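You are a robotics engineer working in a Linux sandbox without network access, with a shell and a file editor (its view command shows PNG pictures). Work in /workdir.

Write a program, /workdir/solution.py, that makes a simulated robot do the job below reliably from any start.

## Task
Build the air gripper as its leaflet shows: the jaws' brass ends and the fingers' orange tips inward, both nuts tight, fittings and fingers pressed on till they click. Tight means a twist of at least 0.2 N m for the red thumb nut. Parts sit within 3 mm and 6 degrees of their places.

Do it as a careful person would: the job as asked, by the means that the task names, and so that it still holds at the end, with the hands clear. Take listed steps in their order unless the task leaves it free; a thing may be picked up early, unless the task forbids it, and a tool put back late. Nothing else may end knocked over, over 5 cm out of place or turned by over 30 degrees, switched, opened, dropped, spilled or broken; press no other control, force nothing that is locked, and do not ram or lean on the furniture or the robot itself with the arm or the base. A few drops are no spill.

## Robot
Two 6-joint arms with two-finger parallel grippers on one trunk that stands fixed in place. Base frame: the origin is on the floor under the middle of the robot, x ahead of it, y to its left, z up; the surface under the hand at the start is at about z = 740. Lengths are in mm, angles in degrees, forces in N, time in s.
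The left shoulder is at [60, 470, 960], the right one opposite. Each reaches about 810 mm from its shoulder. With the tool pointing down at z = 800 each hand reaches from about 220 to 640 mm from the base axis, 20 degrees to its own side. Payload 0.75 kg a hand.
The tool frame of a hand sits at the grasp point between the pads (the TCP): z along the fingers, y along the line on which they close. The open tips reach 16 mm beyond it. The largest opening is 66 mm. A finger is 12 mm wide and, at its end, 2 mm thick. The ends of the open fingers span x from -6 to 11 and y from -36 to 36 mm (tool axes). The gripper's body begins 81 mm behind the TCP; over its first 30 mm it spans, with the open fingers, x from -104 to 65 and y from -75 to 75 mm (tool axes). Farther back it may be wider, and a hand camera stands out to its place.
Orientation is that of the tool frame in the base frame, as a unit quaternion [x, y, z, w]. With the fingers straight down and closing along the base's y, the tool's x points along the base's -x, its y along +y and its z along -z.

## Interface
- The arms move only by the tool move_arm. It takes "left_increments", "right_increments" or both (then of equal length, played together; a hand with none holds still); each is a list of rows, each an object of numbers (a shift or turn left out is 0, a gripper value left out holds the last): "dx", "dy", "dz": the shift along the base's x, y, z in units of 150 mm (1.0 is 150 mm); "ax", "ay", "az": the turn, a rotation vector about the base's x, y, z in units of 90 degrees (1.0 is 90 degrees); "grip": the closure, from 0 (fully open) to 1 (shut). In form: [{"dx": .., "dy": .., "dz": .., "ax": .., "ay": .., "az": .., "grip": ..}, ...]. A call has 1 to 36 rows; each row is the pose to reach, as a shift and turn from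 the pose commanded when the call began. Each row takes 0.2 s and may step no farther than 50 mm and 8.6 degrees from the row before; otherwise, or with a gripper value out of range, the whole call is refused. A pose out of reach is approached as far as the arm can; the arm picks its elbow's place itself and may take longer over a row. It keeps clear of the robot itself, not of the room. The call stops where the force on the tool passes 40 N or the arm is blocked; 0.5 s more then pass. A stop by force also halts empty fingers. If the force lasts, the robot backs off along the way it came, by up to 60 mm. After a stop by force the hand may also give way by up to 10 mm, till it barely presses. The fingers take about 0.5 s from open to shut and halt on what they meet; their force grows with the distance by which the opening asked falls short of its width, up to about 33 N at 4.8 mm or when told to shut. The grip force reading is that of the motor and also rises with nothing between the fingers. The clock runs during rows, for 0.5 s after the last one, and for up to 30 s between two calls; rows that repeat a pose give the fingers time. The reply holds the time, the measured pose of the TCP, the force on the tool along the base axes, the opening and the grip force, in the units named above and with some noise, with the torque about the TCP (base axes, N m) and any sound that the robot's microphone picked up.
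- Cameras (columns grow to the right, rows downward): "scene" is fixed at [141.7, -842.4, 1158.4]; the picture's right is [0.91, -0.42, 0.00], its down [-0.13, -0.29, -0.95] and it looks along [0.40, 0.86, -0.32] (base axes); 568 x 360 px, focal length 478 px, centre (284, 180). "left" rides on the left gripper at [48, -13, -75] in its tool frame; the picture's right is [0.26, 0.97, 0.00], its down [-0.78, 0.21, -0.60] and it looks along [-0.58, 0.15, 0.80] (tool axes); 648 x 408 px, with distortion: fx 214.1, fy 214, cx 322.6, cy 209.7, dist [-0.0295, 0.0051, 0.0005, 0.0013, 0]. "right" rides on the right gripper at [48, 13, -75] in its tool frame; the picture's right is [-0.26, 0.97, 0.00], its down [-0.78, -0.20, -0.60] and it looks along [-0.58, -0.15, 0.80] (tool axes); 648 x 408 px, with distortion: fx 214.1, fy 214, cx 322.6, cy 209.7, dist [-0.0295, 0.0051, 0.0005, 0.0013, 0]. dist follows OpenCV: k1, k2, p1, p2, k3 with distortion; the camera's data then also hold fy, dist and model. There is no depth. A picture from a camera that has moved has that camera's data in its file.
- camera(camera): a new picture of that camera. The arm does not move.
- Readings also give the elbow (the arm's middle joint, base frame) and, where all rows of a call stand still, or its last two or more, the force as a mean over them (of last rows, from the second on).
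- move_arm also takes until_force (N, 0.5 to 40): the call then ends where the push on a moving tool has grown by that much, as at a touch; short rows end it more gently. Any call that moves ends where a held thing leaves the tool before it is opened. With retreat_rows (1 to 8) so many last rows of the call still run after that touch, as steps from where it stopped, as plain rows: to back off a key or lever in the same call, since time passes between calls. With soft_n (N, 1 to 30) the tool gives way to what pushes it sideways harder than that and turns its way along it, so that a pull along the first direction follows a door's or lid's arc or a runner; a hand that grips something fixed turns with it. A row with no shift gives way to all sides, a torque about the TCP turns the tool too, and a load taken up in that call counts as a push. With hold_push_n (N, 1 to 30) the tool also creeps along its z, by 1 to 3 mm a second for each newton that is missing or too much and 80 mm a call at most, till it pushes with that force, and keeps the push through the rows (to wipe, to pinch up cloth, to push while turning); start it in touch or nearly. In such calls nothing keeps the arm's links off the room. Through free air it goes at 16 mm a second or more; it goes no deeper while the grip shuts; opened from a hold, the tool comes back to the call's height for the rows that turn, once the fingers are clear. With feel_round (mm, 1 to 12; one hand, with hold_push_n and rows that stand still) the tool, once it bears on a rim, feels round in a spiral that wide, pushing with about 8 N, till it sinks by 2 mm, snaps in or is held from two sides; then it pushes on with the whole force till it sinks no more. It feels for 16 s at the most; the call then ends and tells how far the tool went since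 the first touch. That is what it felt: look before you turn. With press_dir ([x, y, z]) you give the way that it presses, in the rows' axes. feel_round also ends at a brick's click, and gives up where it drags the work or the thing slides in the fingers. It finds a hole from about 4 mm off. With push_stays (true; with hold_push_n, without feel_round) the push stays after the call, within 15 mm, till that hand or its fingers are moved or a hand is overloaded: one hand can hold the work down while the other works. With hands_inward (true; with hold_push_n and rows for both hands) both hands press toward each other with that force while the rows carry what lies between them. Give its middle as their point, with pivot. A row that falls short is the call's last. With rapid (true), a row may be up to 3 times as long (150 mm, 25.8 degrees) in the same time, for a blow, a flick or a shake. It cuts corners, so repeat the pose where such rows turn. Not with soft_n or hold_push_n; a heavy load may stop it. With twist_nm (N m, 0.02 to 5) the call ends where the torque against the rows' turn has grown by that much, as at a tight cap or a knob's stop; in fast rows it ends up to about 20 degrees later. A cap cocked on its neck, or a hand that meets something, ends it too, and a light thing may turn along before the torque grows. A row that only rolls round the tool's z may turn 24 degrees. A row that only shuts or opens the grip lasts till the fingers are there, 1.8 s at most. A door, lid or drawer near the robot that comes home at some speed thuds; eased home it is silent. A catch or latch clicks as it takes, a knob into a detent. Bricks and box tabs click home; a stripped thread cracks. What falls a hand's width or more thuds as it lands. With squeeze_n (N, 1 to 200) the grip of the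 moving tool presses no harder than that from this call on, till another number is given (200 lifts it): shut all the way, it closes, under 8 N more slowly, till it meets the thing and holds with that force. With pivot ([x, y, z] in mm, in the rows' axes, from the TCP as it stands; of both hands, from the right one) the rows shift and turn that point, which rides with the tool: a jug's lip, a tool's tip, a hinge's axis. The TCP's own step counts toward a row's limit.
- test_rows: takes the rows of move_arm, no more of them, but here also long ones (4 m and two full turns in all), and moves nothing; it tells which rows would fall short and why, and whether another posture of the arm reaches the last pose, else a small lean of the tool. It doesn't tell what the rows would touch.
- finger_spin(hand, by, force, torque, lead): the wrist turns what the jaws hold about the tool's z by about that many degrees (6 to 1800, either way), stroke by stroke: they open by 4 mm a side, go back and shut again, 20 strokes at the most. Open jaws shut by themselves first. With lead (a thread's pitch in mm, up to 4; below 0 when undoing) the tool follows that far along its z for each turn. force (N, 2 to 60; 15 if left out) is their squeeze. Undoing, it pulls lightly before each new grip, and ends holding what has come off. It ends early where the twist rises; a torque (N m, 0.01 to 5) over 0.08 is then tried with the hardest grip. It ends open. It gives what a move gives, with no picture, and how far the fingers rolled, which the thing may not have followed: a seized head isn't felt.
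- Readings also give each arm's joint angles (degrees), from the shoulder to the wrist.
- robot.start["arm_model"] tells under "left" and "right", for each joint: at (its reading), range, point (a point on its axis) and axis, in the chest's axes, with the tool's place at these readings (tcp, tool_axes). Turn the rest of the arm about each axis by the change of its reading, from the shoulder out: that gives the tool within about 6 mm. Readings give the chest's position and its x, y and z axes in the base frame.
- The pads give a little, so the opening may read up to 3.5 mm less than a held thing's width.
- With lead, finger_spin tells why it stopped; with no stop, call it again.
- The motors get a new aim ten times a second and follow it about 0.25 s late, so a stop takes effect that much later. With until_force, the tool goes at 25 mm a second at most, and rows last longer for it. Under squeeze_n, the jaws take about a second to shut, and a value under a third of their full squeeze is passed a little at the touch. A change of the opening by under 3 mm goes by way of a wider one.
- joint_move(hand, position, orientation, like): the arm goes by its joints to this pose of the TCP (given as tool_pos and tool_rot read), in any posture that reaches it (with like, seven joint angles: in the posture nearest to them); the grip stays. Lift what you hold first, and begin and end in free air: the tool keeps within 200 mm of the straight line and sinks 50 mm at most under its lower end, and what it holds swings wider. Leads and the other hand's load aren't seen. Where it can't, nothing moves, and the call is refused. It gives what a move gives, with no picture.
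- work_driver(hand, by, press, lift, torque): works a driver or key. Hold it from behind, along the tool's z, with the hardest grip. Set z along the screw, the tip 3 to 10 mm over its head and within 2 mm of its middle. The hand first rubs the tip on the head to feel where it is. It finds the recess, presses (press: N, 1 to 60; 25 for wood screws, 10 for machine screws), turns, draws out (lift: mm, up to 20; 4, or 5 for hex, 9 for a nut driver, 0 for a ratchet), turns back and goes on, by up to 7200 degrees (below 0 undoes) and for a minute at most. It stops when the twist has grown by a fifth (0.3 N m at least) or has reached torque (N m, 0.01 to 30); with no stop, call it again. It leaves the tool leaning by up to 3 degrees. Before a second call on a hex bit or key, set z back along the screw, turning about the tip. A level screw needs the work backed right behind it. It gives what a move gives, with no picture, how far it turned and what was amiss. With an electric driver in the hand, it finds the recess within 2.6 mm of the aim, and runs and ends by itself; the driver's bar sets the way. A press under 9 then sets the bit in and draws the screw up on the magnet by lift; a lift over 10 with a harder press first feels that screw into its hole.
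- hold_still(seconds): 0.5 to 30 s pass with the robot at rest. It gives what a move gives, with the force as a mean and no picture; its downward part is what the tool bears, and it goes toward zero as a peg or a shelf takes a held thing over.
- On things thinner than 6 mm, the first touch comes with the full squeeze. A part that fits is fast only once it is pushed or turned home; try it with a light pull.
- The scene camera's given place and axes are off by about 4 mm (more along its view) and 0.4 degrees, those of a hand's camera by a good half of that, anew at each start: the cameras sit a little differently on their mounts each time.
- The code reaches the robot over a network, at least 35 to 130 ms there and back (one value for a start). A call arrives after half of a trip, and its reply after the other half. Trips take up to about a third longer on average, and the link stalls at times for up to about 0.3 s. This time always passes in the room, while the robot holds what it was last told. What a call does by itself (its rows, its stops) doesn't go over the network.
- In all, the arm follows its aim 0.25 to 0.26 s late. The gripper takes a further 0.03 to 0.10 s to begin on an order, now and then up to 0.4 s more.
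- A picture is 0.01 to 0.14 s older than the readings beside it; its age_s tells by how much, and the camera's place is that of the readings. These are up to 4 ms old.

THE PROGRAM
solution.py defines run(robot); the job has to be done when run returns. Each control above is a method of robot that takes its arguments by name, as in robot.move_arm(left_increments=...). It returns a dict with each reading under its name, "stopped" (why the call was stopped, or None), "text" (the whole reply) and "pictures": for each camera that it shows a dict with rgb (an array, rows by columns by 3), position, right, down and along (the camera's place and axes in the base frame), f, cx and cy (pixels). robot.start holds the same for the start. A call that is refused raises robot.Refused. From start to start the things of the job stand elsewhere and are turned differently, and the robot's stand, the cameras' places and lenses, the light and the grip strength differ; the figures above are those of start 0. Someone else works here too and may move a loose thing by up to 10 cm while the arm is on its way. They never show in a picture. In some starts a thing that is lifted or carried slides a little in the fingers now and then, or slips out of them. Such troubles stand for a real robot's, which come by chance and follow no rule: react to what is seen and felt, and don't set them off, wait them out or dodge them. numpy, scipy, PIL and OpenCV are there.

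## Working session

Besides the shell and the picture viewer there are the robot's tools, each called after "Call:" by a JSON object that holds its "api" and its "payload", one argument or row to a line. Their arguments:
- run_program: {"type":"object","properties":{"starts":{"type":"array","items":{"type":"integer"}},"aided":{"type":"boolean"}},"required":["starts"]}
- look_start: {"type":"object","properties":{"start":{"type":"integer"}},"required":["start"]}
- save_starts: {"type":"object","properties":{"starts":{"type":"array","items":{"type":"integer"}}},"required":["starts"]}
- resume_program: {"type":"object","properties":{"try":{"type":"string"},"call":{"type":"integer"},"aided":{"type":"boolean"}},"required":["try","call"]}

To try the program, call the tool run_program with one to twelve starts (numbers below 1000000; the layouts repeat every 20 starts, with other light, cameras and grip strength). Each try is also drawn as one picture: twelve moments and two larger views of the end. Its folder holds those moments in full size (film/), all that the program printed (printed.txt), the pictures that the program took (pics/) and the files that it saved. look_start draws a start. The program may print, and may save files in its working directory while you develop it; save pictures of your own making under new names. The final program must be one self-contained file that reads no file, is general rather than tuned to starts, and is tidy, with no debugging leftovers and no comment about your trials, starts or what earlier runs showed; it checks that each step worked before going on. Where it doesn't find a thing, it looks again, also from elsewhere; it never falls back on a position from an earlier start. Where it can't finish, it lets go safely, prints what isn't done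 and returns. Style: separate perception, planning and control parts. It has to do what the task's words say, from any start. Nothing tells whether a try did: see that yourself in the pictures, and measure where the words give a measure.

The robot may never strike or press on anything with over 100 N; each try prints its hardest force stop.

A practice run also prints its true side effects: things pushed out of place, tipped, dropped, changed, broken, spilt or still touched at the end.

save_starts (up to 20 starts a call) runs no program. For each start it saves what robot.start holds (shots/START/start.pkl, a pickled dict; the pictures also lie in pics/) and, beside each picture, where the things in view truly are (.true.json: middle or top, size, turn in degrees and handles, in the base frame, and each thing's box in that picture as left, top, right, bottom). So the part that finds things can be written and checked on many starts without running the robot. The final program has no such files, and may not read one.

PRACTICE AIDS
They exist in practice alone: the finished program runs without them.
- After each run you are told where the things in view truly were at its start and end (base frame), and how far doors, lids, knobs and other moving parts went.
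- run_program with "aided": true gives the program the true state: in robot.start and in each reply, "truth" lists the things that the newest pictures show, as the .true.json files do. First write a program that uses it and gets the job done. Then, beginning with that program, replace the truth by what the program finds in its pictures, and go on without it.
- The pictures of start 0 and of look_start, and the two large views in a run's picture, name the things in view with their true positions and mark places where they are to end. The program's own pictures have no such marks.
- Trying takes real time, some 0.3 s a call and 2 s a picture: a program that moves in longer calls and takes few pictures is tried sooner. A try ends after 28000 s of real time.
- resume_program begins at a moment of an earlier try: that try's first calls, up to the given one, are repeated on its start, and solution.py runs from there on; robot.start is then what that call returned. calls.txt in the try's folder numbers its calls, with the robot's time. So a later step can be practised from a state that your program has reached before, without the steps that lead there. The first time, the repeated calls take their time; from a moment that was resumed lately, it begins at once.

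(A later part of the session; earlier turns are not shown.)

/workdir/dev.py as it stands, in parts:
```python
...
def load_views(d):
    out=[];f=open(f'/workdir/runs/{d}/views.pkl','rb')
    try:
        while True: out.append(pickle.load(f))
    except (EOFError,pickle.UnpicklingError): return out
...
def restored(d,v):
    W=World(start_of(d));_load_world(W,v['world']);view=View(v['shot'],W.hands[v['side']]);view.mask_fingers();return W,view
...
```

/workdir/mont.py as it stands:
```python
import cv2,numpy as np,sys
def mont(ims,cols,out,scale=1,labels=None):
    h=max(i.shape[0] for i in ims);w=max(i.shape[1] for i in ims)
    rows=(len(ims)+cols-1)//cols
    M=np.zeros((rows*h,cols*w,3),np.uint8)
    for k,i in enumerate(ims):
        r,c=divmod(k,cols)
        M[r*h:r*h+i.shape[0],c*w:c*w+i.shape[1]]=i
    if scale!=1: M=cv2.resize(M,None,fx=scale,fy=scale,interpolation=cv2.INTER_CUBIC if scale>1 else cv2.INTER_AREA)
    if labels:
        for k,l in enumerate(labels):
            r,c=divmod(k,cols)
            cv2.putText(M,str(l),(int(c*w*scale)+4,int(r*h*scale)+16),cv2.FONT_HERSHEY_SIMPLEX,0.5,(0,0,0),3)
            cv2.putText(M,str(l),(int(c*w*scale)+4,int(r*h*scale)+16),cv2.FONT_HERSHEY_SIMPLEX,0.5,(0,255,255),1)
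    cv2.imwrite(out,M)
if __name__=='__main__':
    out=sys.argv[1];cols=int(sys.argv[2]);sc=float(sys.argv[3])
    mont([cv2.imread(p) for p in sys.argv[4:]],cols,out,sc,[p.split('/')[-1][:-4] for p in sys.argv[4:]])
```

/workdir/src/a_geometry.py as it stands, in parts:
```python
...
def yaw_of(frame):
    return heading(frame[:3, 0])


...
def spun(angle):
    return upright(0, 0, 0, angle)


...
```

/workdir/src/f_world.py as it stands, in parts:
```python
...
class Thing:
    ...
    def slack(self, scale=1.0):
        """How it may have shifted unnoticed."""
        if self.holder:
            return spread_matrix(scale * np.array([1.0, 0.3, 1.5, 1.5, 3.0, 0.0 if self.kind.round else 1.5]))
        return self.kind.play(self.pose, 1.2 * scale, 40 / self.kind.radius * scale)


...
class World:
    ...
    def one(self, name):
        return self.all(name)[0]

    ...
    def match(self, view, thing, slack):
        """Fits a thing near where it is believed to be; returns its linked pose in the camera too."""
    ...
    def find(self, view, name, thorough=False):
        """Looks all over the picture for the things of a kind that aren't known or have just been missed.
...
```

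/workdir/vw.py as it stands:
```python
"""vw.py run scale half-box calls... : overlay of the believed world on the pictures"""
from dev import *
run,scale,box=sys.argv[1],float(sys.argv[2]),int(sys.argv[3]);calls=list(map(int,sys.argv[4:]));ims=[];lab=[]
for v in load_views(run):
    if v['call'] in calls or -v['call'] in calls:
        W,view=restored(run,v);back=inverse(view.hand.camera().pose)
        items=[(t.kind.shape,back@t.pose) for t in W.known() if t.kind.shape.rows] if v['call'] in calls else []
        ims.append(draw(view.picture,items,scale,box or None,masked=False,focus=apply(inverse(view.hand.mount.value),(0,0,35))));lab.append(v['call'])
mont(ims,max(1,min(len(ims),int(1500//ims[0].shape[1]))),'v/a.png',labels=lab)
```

```bash
cd /workdir && cat src/c_models.py && sed -n 1,178p src/a_geometry.py | grep -n "def \|class "; cat src/e_filter.py
```

```text
# ======================================================================================
# Perception: the robot's fingers and the things of the job
# ======================================================================================

OPEN_WIDTH = 66.0
TIP_Z = 16.0
PAD_X = 2.7
FINGER_BLADE = np.array([(7.9, 0, 16), (-1.8, 0, 16), (7.9, 2, 16), (-1.8, 2, 16), (-20.6, 5.2, -35.8),
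                         (-20.6, 25, -35.8), (19.4, 27, -40.8), (20.5, 5, -43.5), (-20, 6, -64)])
FINGER_KNUCKLE = np.array([(x, y, z) for x, z in ((20, -41), (26, -46), (28.5, -53), (29, -67), (-20, -64))
                           for y in (5, 29)])


def both_fingers(points, width):
    """Points of one finger, given from its pad outward, on both fingers in the tool's frame."""
    return [(np.asarray(points, float) + (0, width / 2, 0)) * (1, side, 1) for side in (1, -1)]


def finger_outline(width):
    """The edges of the fingertips that stand out against the table."""
    shape = Shape()
    corners = [(7.2, 0, 16), (-1.8, 0, 16), (-20.6, 5.2, -35.8), (7.9, 2, 16), (19.4, 27, -40.8), (5, 6, -15)]
    for side, (front, back, heel, crest, knee, inside) in zip((1, -1), both_fingers(corners, width)):
        inward = np.array([0.0, -side, 0.0])
        for start, end, first, last, normal in ((front, back, 0.1, 0.9, inward), (back, heel, 0.04, 1.0, inward),
                                                (crest, knee, 0.03, 0.6, unit((1, 0, 0.2)))):
            shape.add_edge(start + first * (end - start), start + last * (end - start),
                           (normal, inside, "black"), (-normal, inside, "black"))
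    return shape


def turned_piece(shape, radius, z0, z1, side, top=None, top_radius=None, at=(0, 0), **options):
    """Adds a round solid, conical if it has another radius at its top."""
    lower, upper = circle(radius, *at), circle(top_radius or radius, *at)
    return shape.solid(at_height(lower, z0), at_height(upper, z1), side, top, **options)


# Places on the body. Its frame lies on the table under the bore, with y along the row of studs.
PORTS = [(-43.0, side * 25.0, 42.0) for side in (-1, 1)]
SENSOR_HOLES = [(0.0, side * 82.0, 46.0) for side in (-1, 1)]
STUD_Y, STUD_TOP = 54.0, 88.0
BLOCK_TOP = 58.0
GUIDE_HEIGHT, COVER_HEIGHT = 16.0, 5.0
BOARD_TOP, REST_TOP = 16.0, 12.0


def body_shape():
    shape = Shape().prism(rectangle(-59.7, 59.7, -84.7, 84.7), 0, 10, "steel", "bright", edges=("upper",))
    shape.prism(rectangle(-23.85, 23.85, -65.85, 65.85), 22, BLOCK_TOP, "black", "dim")
    shape.prism(rectangle(-55.7, -23.85, -43.85, 43.85), 22, 42, "black", "dim")
    shape.mark(circle(14.9), BLOCK_TOP, "bright", "dim")
    for side, port, hole in zip((-1, 1), PORTS, SENSOR_HOLES):
        shape.prism(rectangle(-10.85, 10.85, *sorted((side * 65.85, side * 91.8))), 22, 46, "black", "dim")
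        for x, y, z in (port, hole):
            shape.mark(circle(5.85, x, y), z, "bright", "dim")
        stud = (0, side * STUD_Y)
        turned_piece(shape, 3.9, BLOCK_TOP, STUD_TOP - 2, "steel", at=stud, edges=("side",))
        turned_piece(shape, 3.9, STUD_TOP - 2, STUD_TOP, "steel", "bright", 3.0, at=stud, edges=("upper",))
    return shape


def slotted_plate(height, slot, side, top, slot_inside):
    """The guide or the cover: the frame around the slot hides things, the slot doesn't."""
    shape = Shape().prism(rectangle(-24, 24, -66, 66), 0, height, side, top)
    shape.solids.clear()
    x, y = slot
    for bar in ((-24, -x, -66, 66), (x, 24, -66, 66), (-x, x, y, 66), (-x, x, -66, -y)):
        shape.prism(rectangle(*bar), 0, height, side, edges=())
    shape.mark(rectangle(-x, x, -y, y), height, slot_inside, top)
    for end in (-1, 1):
        shape.mark(circle(4.5, 0, end * STUD_Y), height, "any", top)
    return shape


def board_shape():
    return Shape().prism(rectangle(-89.9, 89.9, -79.9, 79.9), 0, BOARD_TOP, "steel", "grey", edges=("upper",))


def leaflet_shape():
    """The lower part of the leaning card, with room at its sides. Its frame lies under the front edge."""
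    lower, upper = rectangle(0, 3, -218, 218), rectangle(140, 143, -218, 218)
    shape = Shape().solid(at_height(lower, 0), at_height(upper, 200), "bright", edges=())
    left, right, rise = np.array([0, 210.0, 0]), np.array([0, -210.0, 0]), np.array([70.0, 0, 100])
    face = (unit((-1, 0, 0.7)), rise, "bright")
    shape.add_edge(left, right, face, (UP, -rise * (1, 0, 0), "mat"))
    for corner in (left, right):
        shape.add_edge(corner, corner + rise, face, (-face[0], rise, "bright"))
    return shape


def jaw_shape():
    """Its frame lies under the post, with y toward the brass end."""
    shape = Shape().prism(rectangle(-8, 8, -10.05, 9.9), 0, 11, "steel", "bright")
    shape.prism(rectangle(-7.85, 7.85, 9.9, 16), 0, 11, "gold")
    return shape.prism(rectangle(-5.9, 5.9, -5.9, 5.9), 11, 30.6, "steel", "bright", edges=("side", "upper"))


def finger_shape():
    """Its frame lies under the socket, with y toward the orange tip."""
    shape = Shape().prism(rectangle(-9.3, 9.3, -9.35, 9.35), 0, 51.6, "black")
    return shape.prism(rectangle(-9.5, 9.5, 9.35, 20.7), 36, 51.8, "orange")


def nut_shape():
    shape = turned_piece(Shape(), 7.3, 0, 16.2, "red")
    return turned_piece(shape, 12.6, 16.2, 26.8, "red").mark(circle(4.4), 26.8, "any", "red")


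def piston_shape():
    shape = turned_piece(Shape(), 12.7, 0, 7.8, "black", edges=())
    turned_piece(shape, 12.95, 7.8, 10.7, "bright", rounded=True)
    turned_piece(shape, 5.85, 10.7, 29.5, "gold", edges=("side", "lower"))
    return turned_piece(shape, 5.85, 29.5, 34.7, "gold", top_radius=3.45, edges=("side", "upper"))


def sensor_shape():
    shape = turned_piece(Shape(), 4.0, 0, 24.5, "steel", edges=("side", "lower"))
    return turned_piece(shape, 6.5, 24.5, 43.4, "gold")


def fitting_shape():
    shape = turned_piece(Shape(), 4.0, 0, 11, "steel", edges=("side", "lower"))
    turned_piece(shape, 6.8, 11, 28.5, "steel", edges=("side",))
    return turned_piece(shape, 7.05, 28.5, 31.8, "blue").mark(circle(3.0), 31.8, "any", "blue")


class Kind:
    """A sort of thing.

    keys are patches by which it is noticed: stuff, place on the thing and size. turns are the turns
    about its own z that leave it as it was; a round thing has all of them. falls are the tilts, about x
    and y, at which it can lie when it has fallen over.
    """

    def __init__(self, name, shape, keys, turns=(0,), falls=(), fixed=False, levels=(0.0,)):
        self.name, self.shape, self.keys, self.fixed, self.levels = name, shape, keys, fixed, levels
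        self.round = turns is None
        self.turns = tuple(range(-180, 180, 15)) if self.round else turns
        self.corners = shape.corners()
        low, high = self.corners.min(0), self.corners.max(0)
        self.middle, self.radius = (low + high) / 2, np.linalg.norm(high - low) / 2
        self.rests = [self.resting(turn((x, y, 0))) for x, y in ((0, 0), *falls)]

    def resting(self, rotation):
        """Its pose, so turned, on the level z = 0 with its middle over the origin."""
        return pose((*-(rotation @ self.middle)[:2], -(self.corners @ rotation[2]).min()), rotation)

    def least_support(self, place):
        """The share of its edges that must show. A lying fitting is nearly all bare steel, which mirrors the mat."""
        return 0.21 if self.name == "fitting" and lies(place) else 0.3

    def play(self, place, shift, swivel, axes=np.eye(3)):
        """The covariance of its pose where it rests; lying, it can also rock."""
        if lies(place):
            return spread_matrix((shift, shift, 1.0, 2.5, 2.5, swivel), axes)
        return spread_matrix((shift, shift, 0.2, 0.05, 0.05, 0.0 if self.round else swivel), axes)


KINDS = {kind.name: kind for kind in (
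    Kind("body", body_shape(), [("black", (0, 0, BLOCK_TOP), (48, 132))], fixed=True),
    Kind("board", board_shape(), [("grey", (0, 0, BOARD_TOP), (180, 160))], turns=(0, 180)),
    Kind("leaflet", leaflet_shape(), []),
    Kind("rest", Shape().prism(rectangle(-30, 30, -50, 50), 0, REST_TOP / 2, "steel", edges=()), []),
    Kind("guide", slotted_plate(GUIDE_HEIGHT, (8.47, 34.45), "steel", "grey", "steel"),
         [("grey", (0, 0, GUIDE_HEIGHT), (48, 132))], turns=(0, 180)),
    Kind("cover", slotted_plate(COVER_HEIGHT, (6.6, 32.0), "blue", "blue", "any"),
         [("blue", (0, 0, COVER_HEIGHT), (48, 132))], turns=(0, 180), levels=(REST_TOP, 0.0)),
    Kind("finger", finger_shape(), [("orange", (0, 15, 46), (14, 14))],
         falls=((0, 90), (0, -90), (90, 0), (-72.5, 0), (0, 180))),
    Kind("nut", nut_shape(), [("red", (0, 0, 22), (24, 24))], turns=None, falls=((0, 72), (0, 90), (0, 180))),
    Kind("sensor", sensor_shape(), [("gold", (0, 0, 36), (14, 14))], turns=None, falls=((0, 87), (0, 180))),
    Kind("fitting", fitting_shape(), [("blue", (0, 0, 31), (12, 12))], turns=None, falls=((0, 90), (0, 180))),
    Kind("piston", piston_shape(), [("gold", (0, 0, 24), (14, 14))], turns=None, falls=((0, 111), (0, 90))),
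    Kind("jaw", jaw_shape(), [("gold", (0, 13, 7), (10, 10)), ("grey", (0, 0, 28), (12, 12))],
         falls=((0, 93), (0, -93), (96, 0), (-90, 0), (-117, 0))),
)}
PAIRS = ("fitting", "sensor", "jaw", "nut", "finger")
NESTS = {"fitting": [(-60, 0, 5), (0, 0, 5)], "nut": [(-60, -55, 16), (0, -55, 16)],
         "sensor": [(-60, 55, 4), (0, 55, 4)], "piston": [(60, 0, 16)]}
25:def unit(v):
30:def turn(vector):
35:def turn_vector(matrix):
39:def pose(position=(0, 0, 0), rotation=None):
47:def upright(x, y, z, yaw=0.0):
51:def inverse(frame):
55:def apply(frame, points):
59:def nudged(frame, step):
64:def gap(goal, frame):
69:def raised(frame, height):
73:def heading(vector):
77:def yaw_of(frame):
81:def tilt_of(frame):
85:def lies(frame):
90:def spun(angle):
94:def levelled(frame, rest):
100:def apart(first, second):
105:def cross_matrix(v):
112:def carry_over(lever):
119:def both_turned(rotation):
123:def about(point, vector):
129:def angle_about(axis, start, end):
133:class Linkage:
136:    def __init__(self, start, side):
144:    def wrist(self, tool):
147:    def slack(self, tool):
151:    def elbow(self, tool):
157:    def joints(self, tool):
164:    def wrist_angles(self, tool):
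169:    def slopes(self, tool):
174:    def bent(self, tool, angles):


# ======================================================================================
# Perception: one Kalman filter for the errors of the arms and the poses of the things
# ======================================================================================

STATE_SIZE = 150


class Linked:
    """A pose that depends on the filter's state, with the slope of its step against that state."""

    def __init__(self, frame, slope=None):
        self.pose = frame
        self.slope = np.zeros((6, STATE_SIZE)) if slope is None else slope

    def __matmul__(self, other):
        frame = self.pose @ other.pose
        carried = carry_over(frame[:3, 3] - self.pose[:3, 3]) @ self.slope
        return Linked(frame, carried + both_turned(self.pose[:3, :3]) @ other.slope)

    def seen_from(self, viewer):
        carried = carry_over(self.pose[:3, 3] - viewer.pose[:3, 3]) @ viewer.slope
        return Linked(inverse(viewer.pose) @ self.pose, both_turned(viewer.pose[:3, :3].T) @ (self.slope - carried))


def spread_matrix(sigmas, rotation=np.eye(3)):
    """The covariance of a step whose parts have these sigmas along the axes of the rotation."""
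    root = both_turned(rotation) * np.asarray(sigmas, float)
    return root @ root.T


class Unknown:
    """A piece of the filter's state: a pose or a row of numbers."""

    def __init__(self, value, span):
        self.value, self.span = value, span

    def shift(self, step):
        self.value = nudged(self.value, step) if self.value.ndim == 2 else self.value + step

    def linked(self):
        return Linked(self.value, np.eye(STATE_SIZE)[self.span])


class Filter:
    def __init__(self):
        self.covariance = np.zeros((STATE_SIZE, STATE_SIZE))
        self.unknowns = []

    def add(self, value, sigmas):
        first = self.unknowns[-1].span.stop if self.unknowns else 0
        self.unknowns.append(Unknown(value, slice(first, first + len(sigmas))))
        self.loosen(self.unknowns[-1], np.diag(np.square(sigmas)))
        return self.unknowns[-1]

    def loosen(self, unknown, covariance):
        self.covariance[unknown.span, unknown.span] += covariance

    def assign(self, unknown, linked, covariance):
        """Makes a pose of the state equal to a linked pose, give or take the covariance."""
        unknown.value = linked.pose
        rows = linked.slope @ self.covariance
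        own = rows @ linked.slope.T
        self.covariance[unknown.span] = rows
        self.covariance[:, unknown.span] = rows.T
        self.covariance[unknown.span, unknown.span] = own + covariance

    def fade(self, unknown, kept, sigmas):
        """Keeps a share of some numbers and lets the rest of them be new."""
        unknown.value = kept * unknown.value
        self.covariance[unknown.span] *= kept
        self.covariance[:, unknown.span] *= kept
        self.loosen(unknown, (1 - kept ** 2) * np.diag(np.square(sigmas)))

    def spread(self, linked):
        return linked.slope @ self.covariance @ linked.slope.T

    def update(self, linked, information, pull, floor):
        """Takes in a measurement of the linked pose's step, given in information form plus a noise floor."""
        shared = self.covariance @ linked.slope.T
        gain = shared @ np.linalg.inv(np.eye(6) + information @ (linked.slope @ shared + floor))
        change = gain @ pull
        self.covariance -= gain @ information @ shared.T
        self.covariance = (self.covariance + self.covariance.T) / 2
        for unknown in self.unknowns:
            unknown.shift(change[unknown.span])


class Hand:
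    """Where a hand and its camera truly are for a pose that the motors read."""

    DRIFT = (0.7, 0.7, 0.7, 0.25, 0.25, 0.25)

    def __init__(self, start, side, estimator):
        self.side, self.filter = side, estimator
        self.linkage = Linkage(start, side)
        self.read = read_pose(start, side)
        self.width = start[f"{side}_grip_width"]
        self.told_mount = inverse(self.read) @ told_pose(start["pictures"][side])
        self.mount = estimator.add(self.told_mount, (2.5, 2.5, 3.0, 0.25, 0.25, 0.25))
        self.joints = estimator.add(np.zeros(6), (1.0, 1.0, 1.5, 2.0, 2.5, 2.5))
        self.base = estimator.add(np.zeros(3), (2.0, 2.0, 3.0))
        self.drift = estimator.add(np.zeros(6), self.DRIFT)
        self.calibrations = 0

    def move_to(self, read):
        """The error that the joints' offsets don't explain changes with the way travelled."""
        step = gap(read, self.read)
        way = np.linalg.norm(step[:3]) / 300 + np.linalg.norm(step[3:]) / 70
        self.filter.fade(self.drift, np.exp(-way), self.DRIFT)
        self.read = read

    def true_for(self, read):
        return nudged(self.linkage.bent(read, self.joints.value), self.drift.value + np.r_[self.base.value, 0, 0, 0])

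    def read_for(self, true):
        read = true
        for _ in range(4):
            read = nudged(read, gap(true, self.true_for(read)))
        return read

    def tool(self):
        linked = Linked(self.true_for(self.read))
        linked.slope[:, self.joints.span] = self.linkage.slopes(self.read)
        linked.slope[:3, self.base.span] = np.eye(3)
        linked.slope[:, self.drift.span] = np.eye(6)
        return linked

    def camera(self):
        return self.tool() @ self.mount.linked()


def read_pose(reply, side):
    return pose(reply[f"{side}_tool_pos"], Rotation.from_quat(reply[f"{side}_tool_rot"]).as_matrix())
```

```bash
cd /workdir && python3 vw.py 021_start216 1.15 0 12 53 55 79 && cp v/a.png v/b.png; grep WORLD runs/021_start216/notes.txt; for r in runs/02*; do grep -h WORLD $r/notes.txt | cut -c1-60; done
```

```text
[18 54s] WORLD body [ 520 -124  740] 180 0.46; board [510 111 740] -17 0.79; leaflet NONE; rest [ 523 -309  740] -10 0.00; guide [ 411 -202  740] 7 0.64; cover [ 518 -310  752] -11 0.51; finger [ 635 -286  740] 0 0.59; finger [ 613 -398  740] -167 0.55; nut [437  75 756] -17 0.57; nut [495  58 756] -17 0.64; sensor [469 181 744] -17 0.56; sensor [526 164 744] -17 0.41; fitting [453 128 745] -17 0.46; fitting [511 111 745] -17 0.53; piston [568  94 756] -17 0.43; jaw [ 629 -344  740] 29 0.39; jaw [ 624 -133  740] 152 0.49
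[14 39s] WORLD body [ 520 -126  740] -1 0.57; board [425 109
[12 32s] WORLD body [ 525 -118  740] 0 0.65; board [435  70 
[12 34s] WORLD body [ 529 -117  740] 1 0.53; board [426 108 
[12 32s] WORLD body [ 530 -124  740] 0 0.64; board [456 116 
[8 21s] WORLD body [ 525 -121  740] -0 0.54; board [395  89 
[10 27s] WORLD body [ 522 -121  740] -0 0.63; board [509 109
[14 37s] WORLD body [ 520 -119  740] 0 0.60; board [409  66 
[10 27s] WORLD body [ 524 -114  740] 0 0.62; board [432  84 
[12 32s] WORLD body [ 519 -113  740] 1 0.65; board [406 124 
[12 33s] WORLD body [ 524 -120  740] 0 0.60; board [405  29 
[8 20s] WORLD body [ 521 -122  740] -1 0.59; board [527 137 
[8 20s] WORLD body [ 529 -120  740] 0 0.44; board [513 143 7
[8 20s] WORLD body [ 522 -122  740] -0 0.52; board [526  69 
[12 34s] WORLD body [ 527 -122  740] 0 0.54; board [463 117 
[10 27s] WORLD body [ 524 -124  740] -0 0.68; board [425 115
[18 54s] WORLD body [ 520 -124  740] 180 0.46; board [510 11
[8 20s] WORLD body [ 521 -133  740] -2 0.55; board [468 111 
[10 28s] WORLD body [ 525 -115  740] 1 0.71; board [432  67 
[8 20s] WORLD body [ 528 -118  740] 0 0.57; board [436 121 7
[8 20s] WORLD body [ 528 -122  740] -0 0.58; board [484  98 
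```

View /workdir/v/a.png

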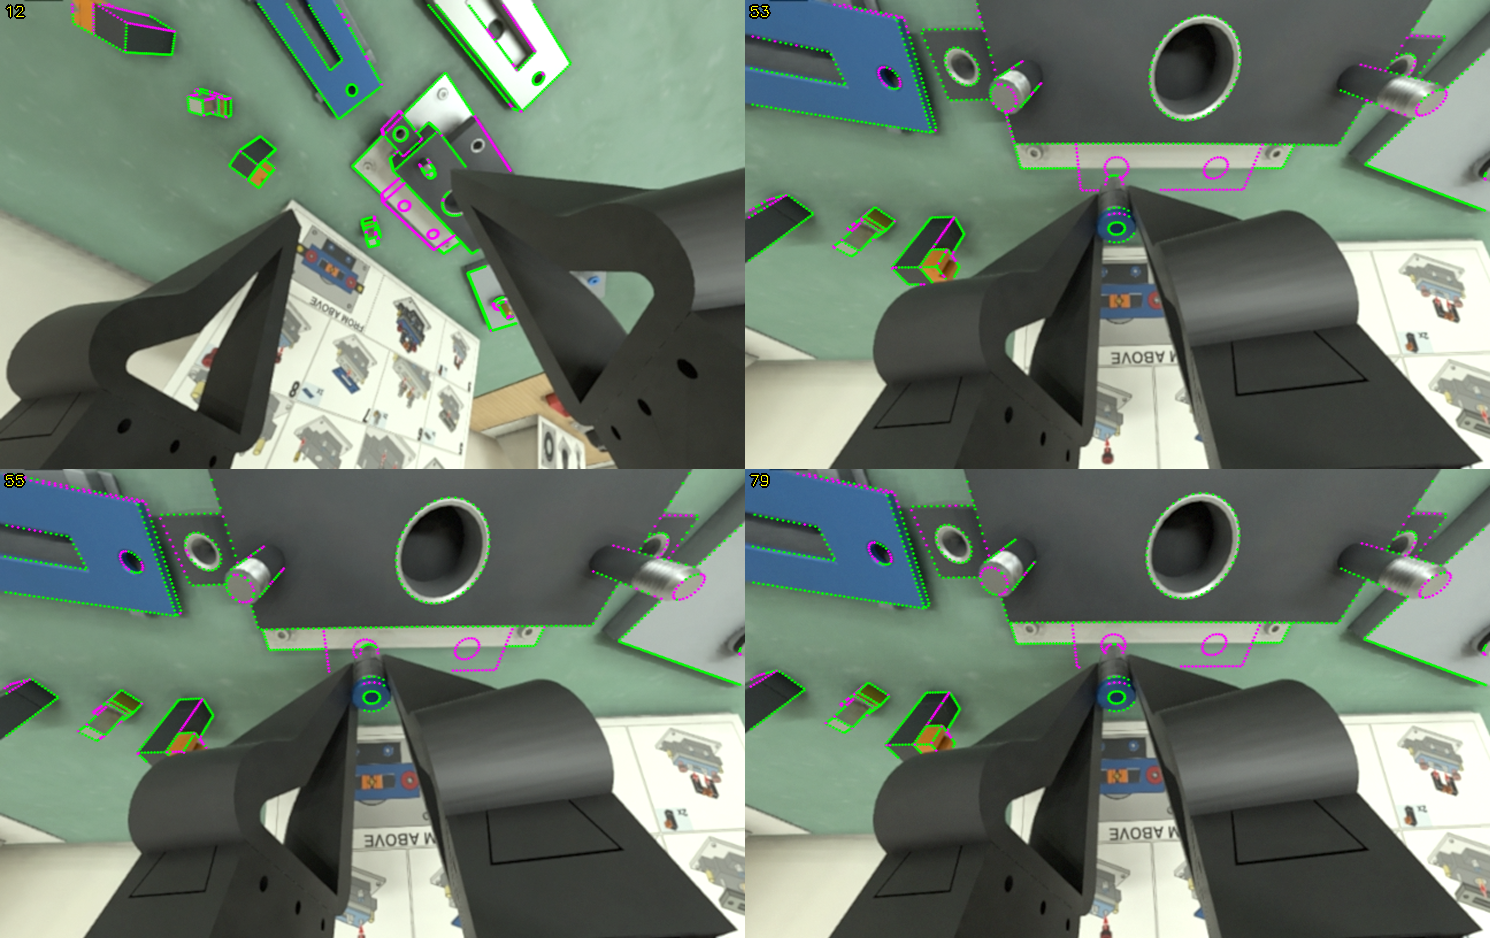

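```bash
cd /workdir && pkill -f t33.py; grep -v ' ok ' /tmp/rl.txt; cat src/d_vision.py
```

```text
13 FAIL jaw[([764.0, -284.0], -19)] 37 
66 FAIL finger[([700.0, -241.0], -178)] 16 jaw:r25/49
74 FAIL cover[([536.0, -390.0], 12)] 19 


# ======================================================================================
# Perception: pictures and fitting
# ======================================================================================

MAT_COLOUR = np.array([100.0, 130.0, 105.0])


def soft(value, threshold, width):
    """A soft step from 0 to 1 where the value passes the threshold."""
    return np.clip(0.5 + (value - threshold) / (2 * width), 0, 1)


def sample(image, pixels, interpolation=cv2.INTER_LINEAR):
    flat = np.ascontiguousarray(pixels, np.float32).reshape(-1, pixels.shape[-2], 2)
    values = cv2.remap(image, flat, None, interpolation, borderMode=cv2.BORDER_REPLICATE)
    return values.reshape(pixels.shape[:-1] + image.shape[2:])


def told_pose(shot):
    return pose(shot["position"], Rotation.from_matrix(np.c_[shot["right"], shot["down"], shot["along"]]).as_matrix())


class Picture:
    """A picture with its lens, its colours balanced on the green mat and sorted into stuffs."""

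    def __init__(self, shot):
        self.focal = np.array([shot["f"], shot.get("fy", shot["f"])], float)
        self.centre = np.array([shot["cx"], shot["cy"]], float) - 0.5
        self.distortion = np.array(shot.get("dist", np.zeros(5)), float)
        self.rgb = self.balanced(np.asarray(shot["rgb"], np.float32))
        self.size = np.array(self.rgb.shape[1::-1])
        self.free = np.ones(self.rgb.shape[:2], np.uint8)
        self.stuffs = self.sorted_colours()
        self.slopes = {}

    @staticmethod
    def balanced(rgb):
        logs = np.log(cv2.blur(rgb, (5, 5))[::3, ::3].reshape(-1, 3) + 4)
        colour = np.c_[logs[:, 0] - logs[:, 1], logs[:, 2] - logs[:, 1]]
        green = (colour.sum(1) < -0.24) & (np.abs(colour[:, 0] - colour[:, 1]) < 0.55) & (logs[:, 1] > 3.9)
        if green.sum() < 100:
            return rgb
        green &= np.abs(colour - np.median(colour[green], 0)).max(1) < 0.1
        return rgb * (MAT_COLOUR / (np.exp(np.median(logs[green], 0)) - 4)).astype(np.float32)

    def sorted_colours(self):
        logs = np.log(cv2.GaussianBlur(self.rgb, (0, 0), 0.6) + 6)
        redness, warmth = logs[..., 0] - logs[..., 1], logs[..., 0] - logs[..., 2]
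        light = logs.mean(2) - np.log(MAT_COLOUR + 6).mean()
        plain = soft(-np.abs(warmth), -0.5, 0.15) * soft(-redness, -0.35, 0.1)
        maps = {
            "any": np.ones_like(light),
            "mat": plain * soft(-redness, 0.13, 0.05),
            "grey": plain * soft(redness, -0.13, 0.05) * soft(light, -0.75, 0.2),
            "black": plain * soft(-light, 0.3, 0.2) * np.maximum(soft(redness, -0.17, 0.05), soft(-light, 0.9, 0.2)),
            "steel": plain,
            "bright": plain * soft(redness, -0.15, 0.06) * soft(light, -0.45, 0.25),
            "blue": soft(-warmth, 0.5, 0.15),
            "red": soft(redness, 0.6, 0.15) * soft(redness - 0.62 * warmth, 0.0, 0.1),
            "orange": soft(warmth, 0.8, 0.2) * soft(redness - 0.22 * warmth, 0, 0.08) * soft(0.6 * warmth - redness, 0, 0.1),
            "gold": soft(warmth, 0.55, 0.2) * soft(0.29 * warmth - redness, 0, 0.08),
            "dim": soft(-light, 0.1, 0.4),
        }
        return np.stack([maps[name] for name in STUFFS]).astype(np.float32)

    def stuff(self, name):
        return self.stuffs[STUFFS.index(name)] * self.free

    def project(self, points):
        """Pixels of points in the camera's frame."""
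        flat = points[..., :2] / np.maximum(points[..., 2:], 1.0)
        k1, k2, p1, p2, _ = self.distortion
        x, y = flat[..., 0], flat[..., 1]
        r2 = np.minimum(x * x + y * y, 5.0)
        grow = 1 + k1 * r2 + k2 * r2 * r2
        bent = np.stack([x * grow + 2 * p1 * x * y + p2 * (r2 + 2 * x * x),
                         y * grow + p1 * (r2 + 2 * y * y) + 2 * p2 * x * y], -1)
        return bent * self.focal + self.centre

    def pixel_slopes(self, points):
        """How the pixels move with the points, (n, 2, 3)."""
        base = self.project(points)
        return np.stack([(self.project(points + 0.01 * axis) - base) / 0.01 for axis in np.eye(3)], -1)

    def cover(self, hulls, margin):
        """Marks the convex hulls of point sets in the camera's frame as not to be looked at."""
        for points in hulls:
            hull = cv2.convexHull(np.round(self.project(points)).astype(np.int32))
            cv2.fillConvexPoly(self.free, hull, 0)
            cv2.polylines(self.free, [hull], True, 0, 2 * margin)

    def is_free(self, pixels):
        inside = ((pixels > 3) & (pixels < self.size - 4)).all(-1)
        spots = np.clip(np.round(pixels).astype(int), 0, self.size - 1)
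        return inside & (self.free[spots[..., 1], spots[..., 0]] > 0)

    def likeness(self, stuffs, pixels):
        """How well the pixels (m, n, 2) look like the n stuffs; a negative stuff means any other."""
        spots = np.clip(np.round(pixels).astype(int), 0, self.size - 1)
        value = self.stuffs[np.abs(stuffs), spots[..., 1], spots[..., 0]]
        telling = ~np.isin(-stuffs, (STUFFS.index("steel"), STUFFS.index("dim")))
        return np.where(stuffs >= 0, 0.1 + 0.9 * value, 1 - 0.7 * value * telling)

    def sides_agree(self, edges, pixels, offsets):
        inner, outer = (np.max([self.likeness(stuffs, pixels + sign * offset * edges.normal) for offset in offsets], 0)
                        for sign, stuffs in ((-1, edges.inner), (1, edges.outer)))
        return inner * outer

    def edge_strength(self, edges, pixels, blur):
        """Coarse evidence, from 0 to 1, for the edges at the pixels (m, n, 2)."""
        if blur not in self.slopes:
            smooth = cv2.GaussianBlur(self.rgb, (0, 0), blur)
            scale = blur / (smooth.mean(2, keepdims=True) + 30)
            dy, dx = (np.gradient(smooth, axis=axis) * scale for axis in (0, 1))
            self.slopes[blur] = np.dstack([(dx * dx).sum(2), 2 * (dx * dy).sum(2), (dy * dy).sum(2)])
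        nx, ny = edges.normal[..., 0], edges.normal[..., 1]
        slope = np.sqrt((sample(self.slopes[blur], pixels) * np.stack([nx * nx, nx * ny, ny * ny], -1)).sum(-1).clip(0))
        return slope / (slope + 0.12) * self.sides_agree(edges, pixels, [1.8 + 0.45 * blur])

    def edge_peaks(self, edges, reach):
        """Offsets along each edge's normal, within reach, at which there is an edge, and their scores."""
        steps = np.arange(-reach - 1.5, reach + 1.51, 0.5)
        lines = edges.pixel + steps[:, None, None] * edges.normal
        along = edges.normal[:, ::-1] * (1, -1)
        profile = sum(sample(self.rgb, lines + shift * along, cv2.INTER_CUBIC) for shift in (-0.8, 0, 0.8)) / 3
        slope = np.linalg.norm(ndimage.gaussian_filter1d(profile, 1.1, axis=0, order=1), axis=-1) * 2
        before, here, after = slope[1:-3], slope[2:-2], slope[3:-1]
        peak = (here > before) & (here >= after)
        offsets = steps[2:-2, None] + np.where(peak, 0.25 * (before - after) / np.minimum(before + after - 2 * here, -1e-6), 0)
        contrast = here / (profile[2:-2].mean(-1) + 30)
        scores = contrast ** 2 / (contrast ** 2 + 0.07 ** 2) * (0.6 + 0.4 * contrast / (contrast + 0.3))
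        return offsets, scores * peak * self.sides_agree(edges, lines[2:-2], (1.6, 2.8)) * self.is_free(lines[2:-2])


class Edges:
    """The edge samples of a shape that a picture should show, for a pose of the shape in the camera's frame."""

    def __init__(self, picture, shape, seen_at, screens=(), most=700):
        eye = inverse(seen_at)[:3, 3]
        index, inward, inner, outer = shape.facing(eye)
        table = shape.table[index]
        points = apply(seen_at, table[:, :3])
        keep = picture.is_free(picture.project(points)) & (points[:, 2] > 20)
        for other, other_at in screens:
            back = inverse(other_at)
            keep[keep] = ~other.hides(apply(back, points[keep]), back[:3, 3])
        self.share = keep.sum() / max(len(keep), 1)
        keep = np.flatnonzero(keep)
        stride = len(keep) // most + 1
        keep = keep[::stride]
        self.local, self.inner, self.outer = table[keep, :3], inner[keep], outer[keep]
        points = points[keep]
        slopes = picture.pixel_slopes(points) @ seen_at[:3, :3]
        along = np.einsum("nij,nj->ni", slopes, table[keep, 3:6])
        normal = unit(along[:, ::-1] * (1, -1))
        into = (np.einsum("nij,nj->ni", slopes, inward[keep]) * normal).sum(1)
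        self.normal = normal * np.where(into > 0, -1, 1)[:, None]
        self.pixel = picture.project(points)
        self.weight = np.minimum(np.linalg.norm(along, axis=1) * table[keep, 6] * stride / 3, 1)
        crease = (self.outer >= 0) & ((table[keep, 8:11] * table[keep, 15:18]).sum(1) < 0.9)
        self.weight *= np.where(crease, 0.5, 1.0)

    def __len__(self):
        return len(self.local)

    def motion(self, picture, seen_at):
        """How far each edge lies from its first place, along its normal, and how that grows with a step."""
        points = apply(seen_at, self.local)
        slope = np.einsum("ni,nij->nj", self.normal, picture.pixel_slopes(points))
        lever = np.radians(np.cross(points - seen_at[:3, 3], slope))
        return ((picture.project(points) - self.pixel) * self.normal).sum(1), np.c_[slope, lever]


def search(picture, shape, seen_at, covariance, screens=(), most=2000, rounds=5):
    """The score and the pose, among those that the covariance allows, at which the edges are best met.

    Each round searches a finer grid round the best pose of the round before.
    """
    edges = Edges(picture, shape, seen_at, screens, most=220)
    if len(edges) < 6:
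        return 0.0, seen_at
    root = np.linalg.cholesky(covariance + 1e-6 * np.eye(6))
    motion = edges.motion(picture, seen_at)[1] @ root
    values, vectors = np.linalg.eigh(motion.T @ motion / len(edges))
    pixels_per_sigma = np.sqrt(2 * values.clip(1e-9))
    spacing = 1.5
    while np.prod(2 * (2.6 * pixels_per_sigma // spacing) + 1) > most:
        spacing *= 1.15
    counts = 2.6 * pixels_per_sigma // spacing
    grid = np.array(list(itertools.product(*(np.arange(-n, n + 1) for n in counts)))) * spacing / pixels_per_sigma
    grid = grid[(grid ** 2).sum(1) < 10]
    directions = root @ vectors
    steps = grid @ directions.T
    rotations = Rotation.from_rotvec(steps[:, 3:], degrees=True).as_matrix() @ seen_at[:3, :3]
    pixels = picture.project(edges.local @ rotations.transpose(0, 2, 1) + (seen_at[:3, 3] + steps[:, :3])[:, None])
    blur = 1.1 * 1.5 ** min(round(np.log(spacing / 1.5) / np.log(1.5)), 7)
    strength = np.where(picture.is_free(pixels), picture.edge_strength(edges, pixels, blur), 0.12)
    scores = strength @ edges.weight / (edges.weight.sum() + 2) * (1 - 0.012 * (grid ** 2).sum(1))
    best = nudged(seen_at, steps[scores.argmax()])
    if spacing < 2 or rounds == 1:
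        return scores.max(), best
    narrow = directions * np.minimum(0.45 * spacing / pixels_per_sigma, 1)
    return search(picture, shape, best, narrow @ narrow.T, screens, most, rounds - 1)


class Match:
    """A shape's pose in the camera's frame, refined from a start on the picture's edges under a prior.

    support is the share of the expected edges that were found, share is how much of the shape is in view.
    """

    def __init__(self, picture, shape, prior, covariance, start, screens=(), reaches=(3, 2, 1.5), noise=0.8):
        self.pose, self.support, self.expected, self.share = start, 0.0, 0.0, 0.0
        stiffness = np.linalg.inv(covariance + 1e-6 * np.eye(6))
        for reach in reaches:
            edges = Edges(picture, shape, self.pose, screens)
            if len(edges) < 6:
                self.support = 0.0
                return
            offsets, scores = picture.edge_peaks(edges, reach)
            for width in (0.7 * reach, 0.5 * reach, 0.4 * reach):
                moved, rows = edges.motion(picture, self.pose)
                merits = scores * np.exp(-0.5 * ((offsets - moved) / width) ** 2)
                chosen = merits.argmax(0), np.arange(len(edges))
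                weight = merits[chosen] * edges.weight
                self.information = (rows.T * weight) @ rows / noise ** 2
                pull = rows.T @ (weight * (offsets[chosen] - moved)) / noise ** 2
                step = np.linalg.solve(self.information + stiffness, pull + stiffness @ gap(prior, self.pose))
                self.pose = nudged(self.pose, step)
            self.pull = pull - self.information @ step
            self.expected, self.share = edges.weight.sum(), edges.share
            self.support = weight.sum() / (self.expected + 1)
        self.covariance = np.linalg.inv(self.information + stiffness)
        self.floor = self.model_error(picture, apply(self.pose, edges.local), weight + 1e-6)

    def model_error(self, picture, points, weight):
        """The covariance of what blur and the shape's own errors add, however many edges are seen."""
        middle = weight @ points / weight.sum()
        radius = np.sqrt(weight @ ((points - middle) ** 2).sum(1) / weight.sum()) + 1
        distance = np.linalg.norm(middle)
        error = 0.1 + 0.15 * distance / picture.focal[0]
        floor = np.zeros((6, 6))
        floor[:3, :3] = error ** 2 * (np.eye(3) + np.outer(middle, middle) / radius ** 2)
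        floor[3:, 3:] = (0.3 + np.degrees(1.5 * error / radius)) ** 2 * np.eye(3)
        carry = carry_over(self.pose[:3, 3] - middle)
        return carry @ floor @ carry.T
```

```bash
cd /workdir && cat > t34.py <<'E'
from dev import *
for run in sorted(os.listdir('runs')):
    if not run.startswith(('020','021')): continue
    out=[]
    n=0
    for v in load_views(run):
        if v['side']!='right' : continue
        n+=1
        if n>5: break
        W,view=restored(run,v);b=W.one('body')
        if not b.known:
            W.find(view,'body')
            if not b.known: out.append('none');continue
        p=b.place.value.copy()
        if abs(yaw_of(p))>90: p=p@spun(180)
        s=[]
        for a in (0,180):
            b.place.value=p@spun(a)
            m=W.match(view,b,b.slack())[1];s.append((m.support,m.expected))
        out.append(f'{s[0][0]:.2f}/{s[1][0]:.2f}({s[0][1]:.0f},{s[1][1]:.0f})')
    print(run,*out,flush=True)
E
python3 t34.py
```

```text
020_start201 0.49/0.41(275,252) 0.46/0.47(145,78) 0.63/0.44(269,336) 0.57/0.42(276,283) 0.00/0.00(0,0)
020_start202 0.57/0.45(303,269) 0.55/0.53(186,111) 0.71/0.50(293,353) 0.64/0.47(270,276) 0.00/0.00(0,0)
020_start206 0.44/0.36(293,263) 0.42/0.43(184,108) 0.57/0.39(297,357) 0.53/0.41(261,266) 0.34/0.34(72,72)
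020_start207 0.56/0.44(292,271) 0.56/0.55(138,75) 0.70/0.51(304,361) 0.63/0.48(266,265) 0.83/0.35(63,95)
020_start208 0.55/0.44(301,273) 0.54/0.59(128,64) 0.00/0.00(0,0) 0.00/0.00(0,0) 0.52/0.51(526,393)
020_start209 0.45/0.36(295,269) 0.43/0.45(154,84) 0.63/0.43(293,357) 0.81/0.25(104,156) 0.39/0.42(292,222)
020_start210 0.51/0.41(273,257) 0.50/0.48(179,103) 0.64/0.44(287,349) 0.59/0.43(256,264) 0.00/0.00(0,0)
020_start213 0.46/0.39(277,259) 0.43/0.46(198,120) 0.62/0.43(292,354) 0.79/0.52(40,48) 0.37/0.40(159,105)
021_start203 0.56/0.45(275,255) 0.53/0.51(196,118) 0.70/0.49(285,346) 0.65/0.47(243,251) 0.00/0.00(0,0)
021_start204 0.51/0.42(290,272) 0.51/0.52(155,85) 0.66/0.46(288,349) 0.60/0.45(261,268) 0.00/0.00(0,0)
021_start205 0.60/0.49(269,266) 0.59/0.58(149,82) 0.38/0.40(89,49) 0.41/0.40(127,75) 0.64/0.55(348,246)
021_start211 0.47/0.39(277,260) 0.44/0.45(182,106) 0.37/0.37(140,78) 0.35/0.35(182,115) 0.47/0.43(361,259)
021_start212 0.58/0.46(275,263) 0.52/0.52(164,94) 0.40/0.39(148,86) 0.43/0.43(208,129) 0.58/0.52(352,250)
021_start214 0.42/0.36(288,261) 0.43/0.45(152,85) 0.60/0.41(294,355) 0.54/0.42(269,274) 0.38/0.38(36,36)
021_start215 0.56/0.45(278,250) 0.54/0.50(166,95) 0.68/0.48(287,348) 0.83/0.43(48,58) 0.51/0.63(91,74)
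021_start216 0.55/0.44(286,252) 0.50/0.46(177,104) 0.67/0.45(274,338) 0.61/0.45(272,280) 0.00/0.00(0,0)
021_start217 0.58/0.46(266,258) 0.55/0.58(136,69) 0.00/0.00(0,0) 0.00/0.00(0,0) 0.54/0.50(527,411)
021_start218 0.59/0.47(280,259) 0.59/0.55(195,116) 0.71/0.51(291,351) 0.40/0.40(146,146) 0.38/0.38(143,143)
021_start219 0.57/0.45(284,264) 0.57/0.59(127,64) 0.46/0.41(110,56) 0.46/0.43(163,100) 0.59/0.53(331,228)
021_start220 0.60/0.47(301,269) 0.58/0.57(146,79) 0.44/0.44(84,84) 0.38/0.38(75,75) 0.56/0.52(543,410)
```

```bash
cd /workdir && grep -n "guide\|LOST\|FOUND\|SETBACK\|PLAN\|NOT FIN" runs/021_start219/notes.txt | grep -v "look " | cut -c1-260 | tail -40; grep WORLD runs/021_start219/notes.txt
```

```text
4:[8 20s] WORLD body [ 528 -118  740] 0 0.57; board [436 121 740] -23 0.83; leaflet [680  16 740] -9 0.33; rest [ 497 -369  740] 2 0.00; guide [ 751 -186  740] 81 0.41; cover [ 496 -368  752] 2 0.56; finger [ 575 -284  740] 8 0.74; finger [ 581 -369  740] -165
5:[8 20s] PLAN fitting left lean 5  yaw 142 (array([330., -50.]), 0) 6
15:[20 50s] PLAN fitting right lean 0  yaw -120 seat 2
41:[41 84s] PLAN fitting left lean 5  yaw 142 (array([330., -50.]), 0) 6
51:[53 108s] PLAN fitting right lean 0  yaw -120 seat 1
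70:[68 136s] SETBACK in deliver the fitting catches on its way in
86:[81 152s] PLAN sensor left lean 5  yaw 142 (array([330., -50.]), 0) 6
96:[93 175s] PLAN sensor right lean 20  yaw -120 seat 39
122:[115 214s] PLAN sensor left lean 5  yaw 142 (array([330., -50.]), 0) 6
132:[127 238s] PLAN sensor right lean 0  yaw -120 seat 2
157:[148 268s] PLAN piston left lean 5  yaw 142 (array([330., -50.]), 0) 6
167:[160 294s] PLAN piston right lean 4  yaw -120 seat 15
191:[180 324s] LOST guide [ 749.6 -186.3  740. ]
197:[190 348s] FOUND guide True 0.39 [ 753.9 -186.8  740. ] 81 0
198:[190 348s] NOT FINISHED Unfinished('no guide was found within reach')
[8 20s] WORLD body [ 528 -118  740] 0 0.57; board [436 121 740] -23 0.83; leaflet [680  16 740] -9 0.33; rest [ 497 -369  740] 2 0.00; guide [ 751 -186  740] 81 0.41; cover [ 496 -368  752] 2 0.56; finger [ 575 -284  740] 8 0.74; finger [ 581 -369  740] -165 0.62; nut [359  93 756] -23 0.67; nut [414  70 756] -23 0.65; sensor [402 195 744] -23 0.62; sensor [457 171 744] -23 0.50; fitting [381 144 745] -23 0.54; fitting [436 121 745] -23 0.57; piston [491  97 756] -23 0.50; jaw [ 535 -238  740] 171 0.49; jaw [ 749 -268  740] -14 0.44
```

```bash
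cd /workdir && grep -n "LOST\|FOUND\|SETBACK\|PLAN\|NOT FIN\|!!" runs/021_start203/notes.txt | cut -c1-220 | tail -22; grep WORLD runs/021_start203/notes.txt; echo; grep -n "LOST\|FOUND\|SETBACK\|PLAN\|NOT FIN\|!!" runs/021_start204/notes.txt | cut -c1-220 | tail -42; grep WORLD runs/021_start204/notes.txt
```

```text
49:[50 167s] PLAN fitting left lean 5  yaw 131 (array([330., -50.]), 0) 6
59:[62 191s] PLAN fitting right lean 0  yaw -120 seat 1
79:[79 219s]    !! move_arm  heard: snap
85:[83 222s] PLAN sensor left lean 5  yaw 131 (array([330., -50.]), 0) 6
95:[95 273s] PLAN sensor right lean 20  yaw -120 seat 35
122:[118 309s] PLAN sensor left lean 5  yaw 146 (array([330., -50.]), 0) 6
132:[130 333s] PLAN sensor right lean 0  yaw -120 seat 2
156:[150 364s] PLAN piston left lean 5  yaw 146 (array([330., -50.]), 0) 7
167:[163 389s] PLAN piston right lean 4  yaw -121 seat 13
176:[172 407s]    !! move_arm stopped in row 9 (right hand): the held thing left the tool; the commanded pose is now the measured one
177:[172 407s] SETBACK in deliver stopped in row 9 (right hand): the held thing left the tool; the commanded pose is now the measured one
178:[172 407s] SETBACK the fingers don't hold the part
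179:[172 407s] LOST piston [454.9 -89.9 819.1]
181:[176 413s] FOUND piston True 0.51 [392.7 -81.5 740. ] 0 0
182:[176 413s] PLAN piston right lean 4  yaw -135 seat 13
201:[190 441s] SETBACK in deliver the piston catches on its way in
214:[201 452s] PLAN guide right lean 4  yaw -76 seat 15
240:[222 484s] PLAN jaw right lean 5  yaw -165 (array([ 401.5, -242.6]), 0) 10
250:[233 535s] PLAN jaw right lean 12  yaw 120 seat 25
274:[252 595s] LOST jaw [ 631.4 -113.2  747.4]
276:[254 629s] FOUND jaw True 0.47 [ 631.3 -112.8  747.2] 152 91
277:[254 629s] NOT FINISHED Unfinished('no jaw was found within reach')
[12 32s] WORLD body [ 519 -113  740] 1 0.65; board [406 124 740] -3 0.47; leaflet [705 -99 740] 1 0.65; rest [ 537 -300  740] 18 0.00; guide [ 373 -215  740] 15 0.57; cover [ 534 -302  752] 18 0.62; finger [ 673 -317  740] -177 0.53; finger [ 654 -249  740] -5 0.56; nut [343  73 756] -3 0.66; nut [403  69 756] -3 0.65; sensor [350 183 744] -3 0.52; sensor [410 179 744] -3 0.56; fitting [346 128 745] -3 0.59; fitting [406 124 745] -3 0.53; piston [466 121 756] -3 0.47; jaw [ 604 -231  740] 14 0.59; jaw [ 665 -142  740] -149 0.52

7:[12 33s] PLAN finger right lean 40  yaw 165 (array([ 455.7, -270. ]), 0) 81
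13:[18 52s]    !! move_arm stopped in row 4 (right hand): the held thing left the tool; the commanded pose is now the measured one
14:[20 61s] SETBACK in deliver the fingers don't hold the part
15:[20 61s] SETBACK the fingers don't hold the part
16:[20 61s] LOST finger [ 453.  -267.5  761. ]
28:[44 126s] FOUND finger True 0.48 [ 642.3 -157.8  748.9] -99 73
29:[44 126s] PLAN fitting right lean 0  yaw -127 seat 2
48:[58 156s] SETBACK in deliver the fitting catches on its way in
57:[66 168s]    !! move_arm  heard: snap
63:[70 172s] PLAN fitting right lean 12  yaw -127 seat 14
82:[85 198s]    !! move_arm  heard: snap
88:[89 202s] PLAN sensor right lean 20  yaw -127 seat 35
108:[104 231s] SETBACK in deliver the sensor catches on its way in
116:[110 240s] SETBACK in deliver the sensor catches on its way in
124:[116 250s] SETBACK in deliver the sensor catches on its way in
129:[122 265s] PLAN sensor right lean 20  yaw -112 seat 35
156:[145 304s] PLAN sensor right lean 0  yaw -150 seat 2
157:[147 309s] FOUND finger True 0.48 [ 654.  -162.   739.9] -14 0
183:[166 339s] PLAN piston left lean 10  yaw 128 (array([290., -90.]), 0) 14
193:[178 367s] PLAN piston right lean 4  yaw -120 seat 13
216:[197 399s] PLAN guide right lean 4  yaw -66 seat 17
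243:[219 440s] PLAN jaw right lean 12  yaw -179 seat 18
266:[237 472s] PLAN jaw right lean 4  yaw 158 seat 12
290:[256 503s] PLAN cover right lean 4  yaw -99 seat 20
299:[264 522s]    !! move_arm stopped in row 9 (right hand): the held thing left the tool; the commanded pose is now the measured one
300:[264 522s] SETBACK in deliver stopped in row 9 (right hand): the held thing left the tool; the commanded pose is now the measured one
301:[264 522s] SETBACK the fingers don't hold the part
302:[264 522s] LOST cover [ 532.3 -219.   859.3]
318:[297 612s] LOST cover [ 532.3 -219.   859.3]
334:[329 699s] NOT FINISHED Unfinished('no cover was found within reach')
[12 33s] WORLD body [ 524 -120  740] 0 0.60; board [405  29 740] 38 0.66; leaflet [715 -90 740] -1 0.64; rest [ 543 -307  740] -9 0.00; guide [ 347 -252  740] 24 0.64; cover [ 543 -308  752] -9 0.66; finger [ 617 -387  740] -152 0.40; finger [ 663 -163  740] -15 0.48; nut [392 -51 756] 38 0.65; nut [439 -14 756] 38 0.60; sensor [323  36 744] 38 0.46; sensor [370  73 744] 38 0.52; fitting [357  -8 745] 38 0.50; fitting [405  29 745] 38 0.48; piston [452  67 756] 38 0.47; jaw [ 612 -232  740] -178 0.54; jaw [ 618 -290  740] -22 0.54
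```

```bash
cd /workdir && python3 vw.py 021_start219 1.15 0 6 8 182 190; sed -n 1,30p runs/021_start203/notes.txt | cut -c1-200
```

```text
[3 5s]    look left 
[6 12s]    look right nut 0.65; nut MISS
[8 20s]    look right guide 0.72; body 0.53
[10 28s]    look right cover 0.60; rest MISS
[12 32s]    look right jaw 0.59; body 0.65
[12 32s] WORLD body [ 519 -113  740] 1 0.65; board [406 124 740] -3 0.47; leaflet [705 -99 740] 1 0.65; rest [ 537 -300  740] 18 0.00; guide [ 373 -215  740] 15 0.57; cover [ 534 -302  752] 18 0.62; f
[12 32s] PLAN jaw right lean 35  yaw -149 (array([ 422.6, -338.5]), 0) 56
[14 39s]    look right finger 0.54; jaw MISS
[14 39s]    sight jaw 0.46 
[15 41s] lined up [-0.1  0.3  1.6  0.  -0.1 -0.2]
[16 43s] at take, off [ 0.3  0.1 -1.1  0.1 -0.2 -0.1]
[17 44s] closed 11.2 26.5 [-1.1 -1.5 -2.2 -0.3  0.5  0.2]
[19 48s]    !! move_arm stopped in row 9 (right hand): the held thing left the tool; the commanded pose is now the measured one
[19 48s] SETBACK in deliver stopped in row 9 (right hand): the held thing left the tool; the commanded pose is now the measured one
[19 48s] SETBACK the fingers don't hold the part
[19 48s] LOST jaw [ 612.3 -177.7  823. ]
[23 54s]    look right body 0.75; jaw 0.50
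[25 76s]    look right body 0.55; jaw 0.46
[27 92s]    look right jaw 0.49; finger 0.47
[29 106s]    look right body 0.70; jaw 0.47
[29 106s] FOUND jaw True 0.45 [ 631.3 -112.7  748.2] 137 92
[29 106s] PLAN fitting right lean 24  yaw -109 seat 38
[31 140s]    look right nut 0.44; sensor 0.55
[31 140s]    sight fitting 0.56 
[32 142s] lined up [-2.7  1.7  2.3  0.1  0.1  0.1]
[33 144s] at take, off [ 0.1 -0.9 -1.2 -0.3 -0.1  0.1]
[34 145s] closed 12.9 26.4 [ 0.1 -0.7 -1.  -0.1 -0.2  0.3]
[36 146s]    look right fitting MISS; sensor MISS
[36 146s]    sight fitting(held) 0.50 
[36 146s] in hand [ 1.9  0.2  1.7  0.  -0.5  0. ]
```

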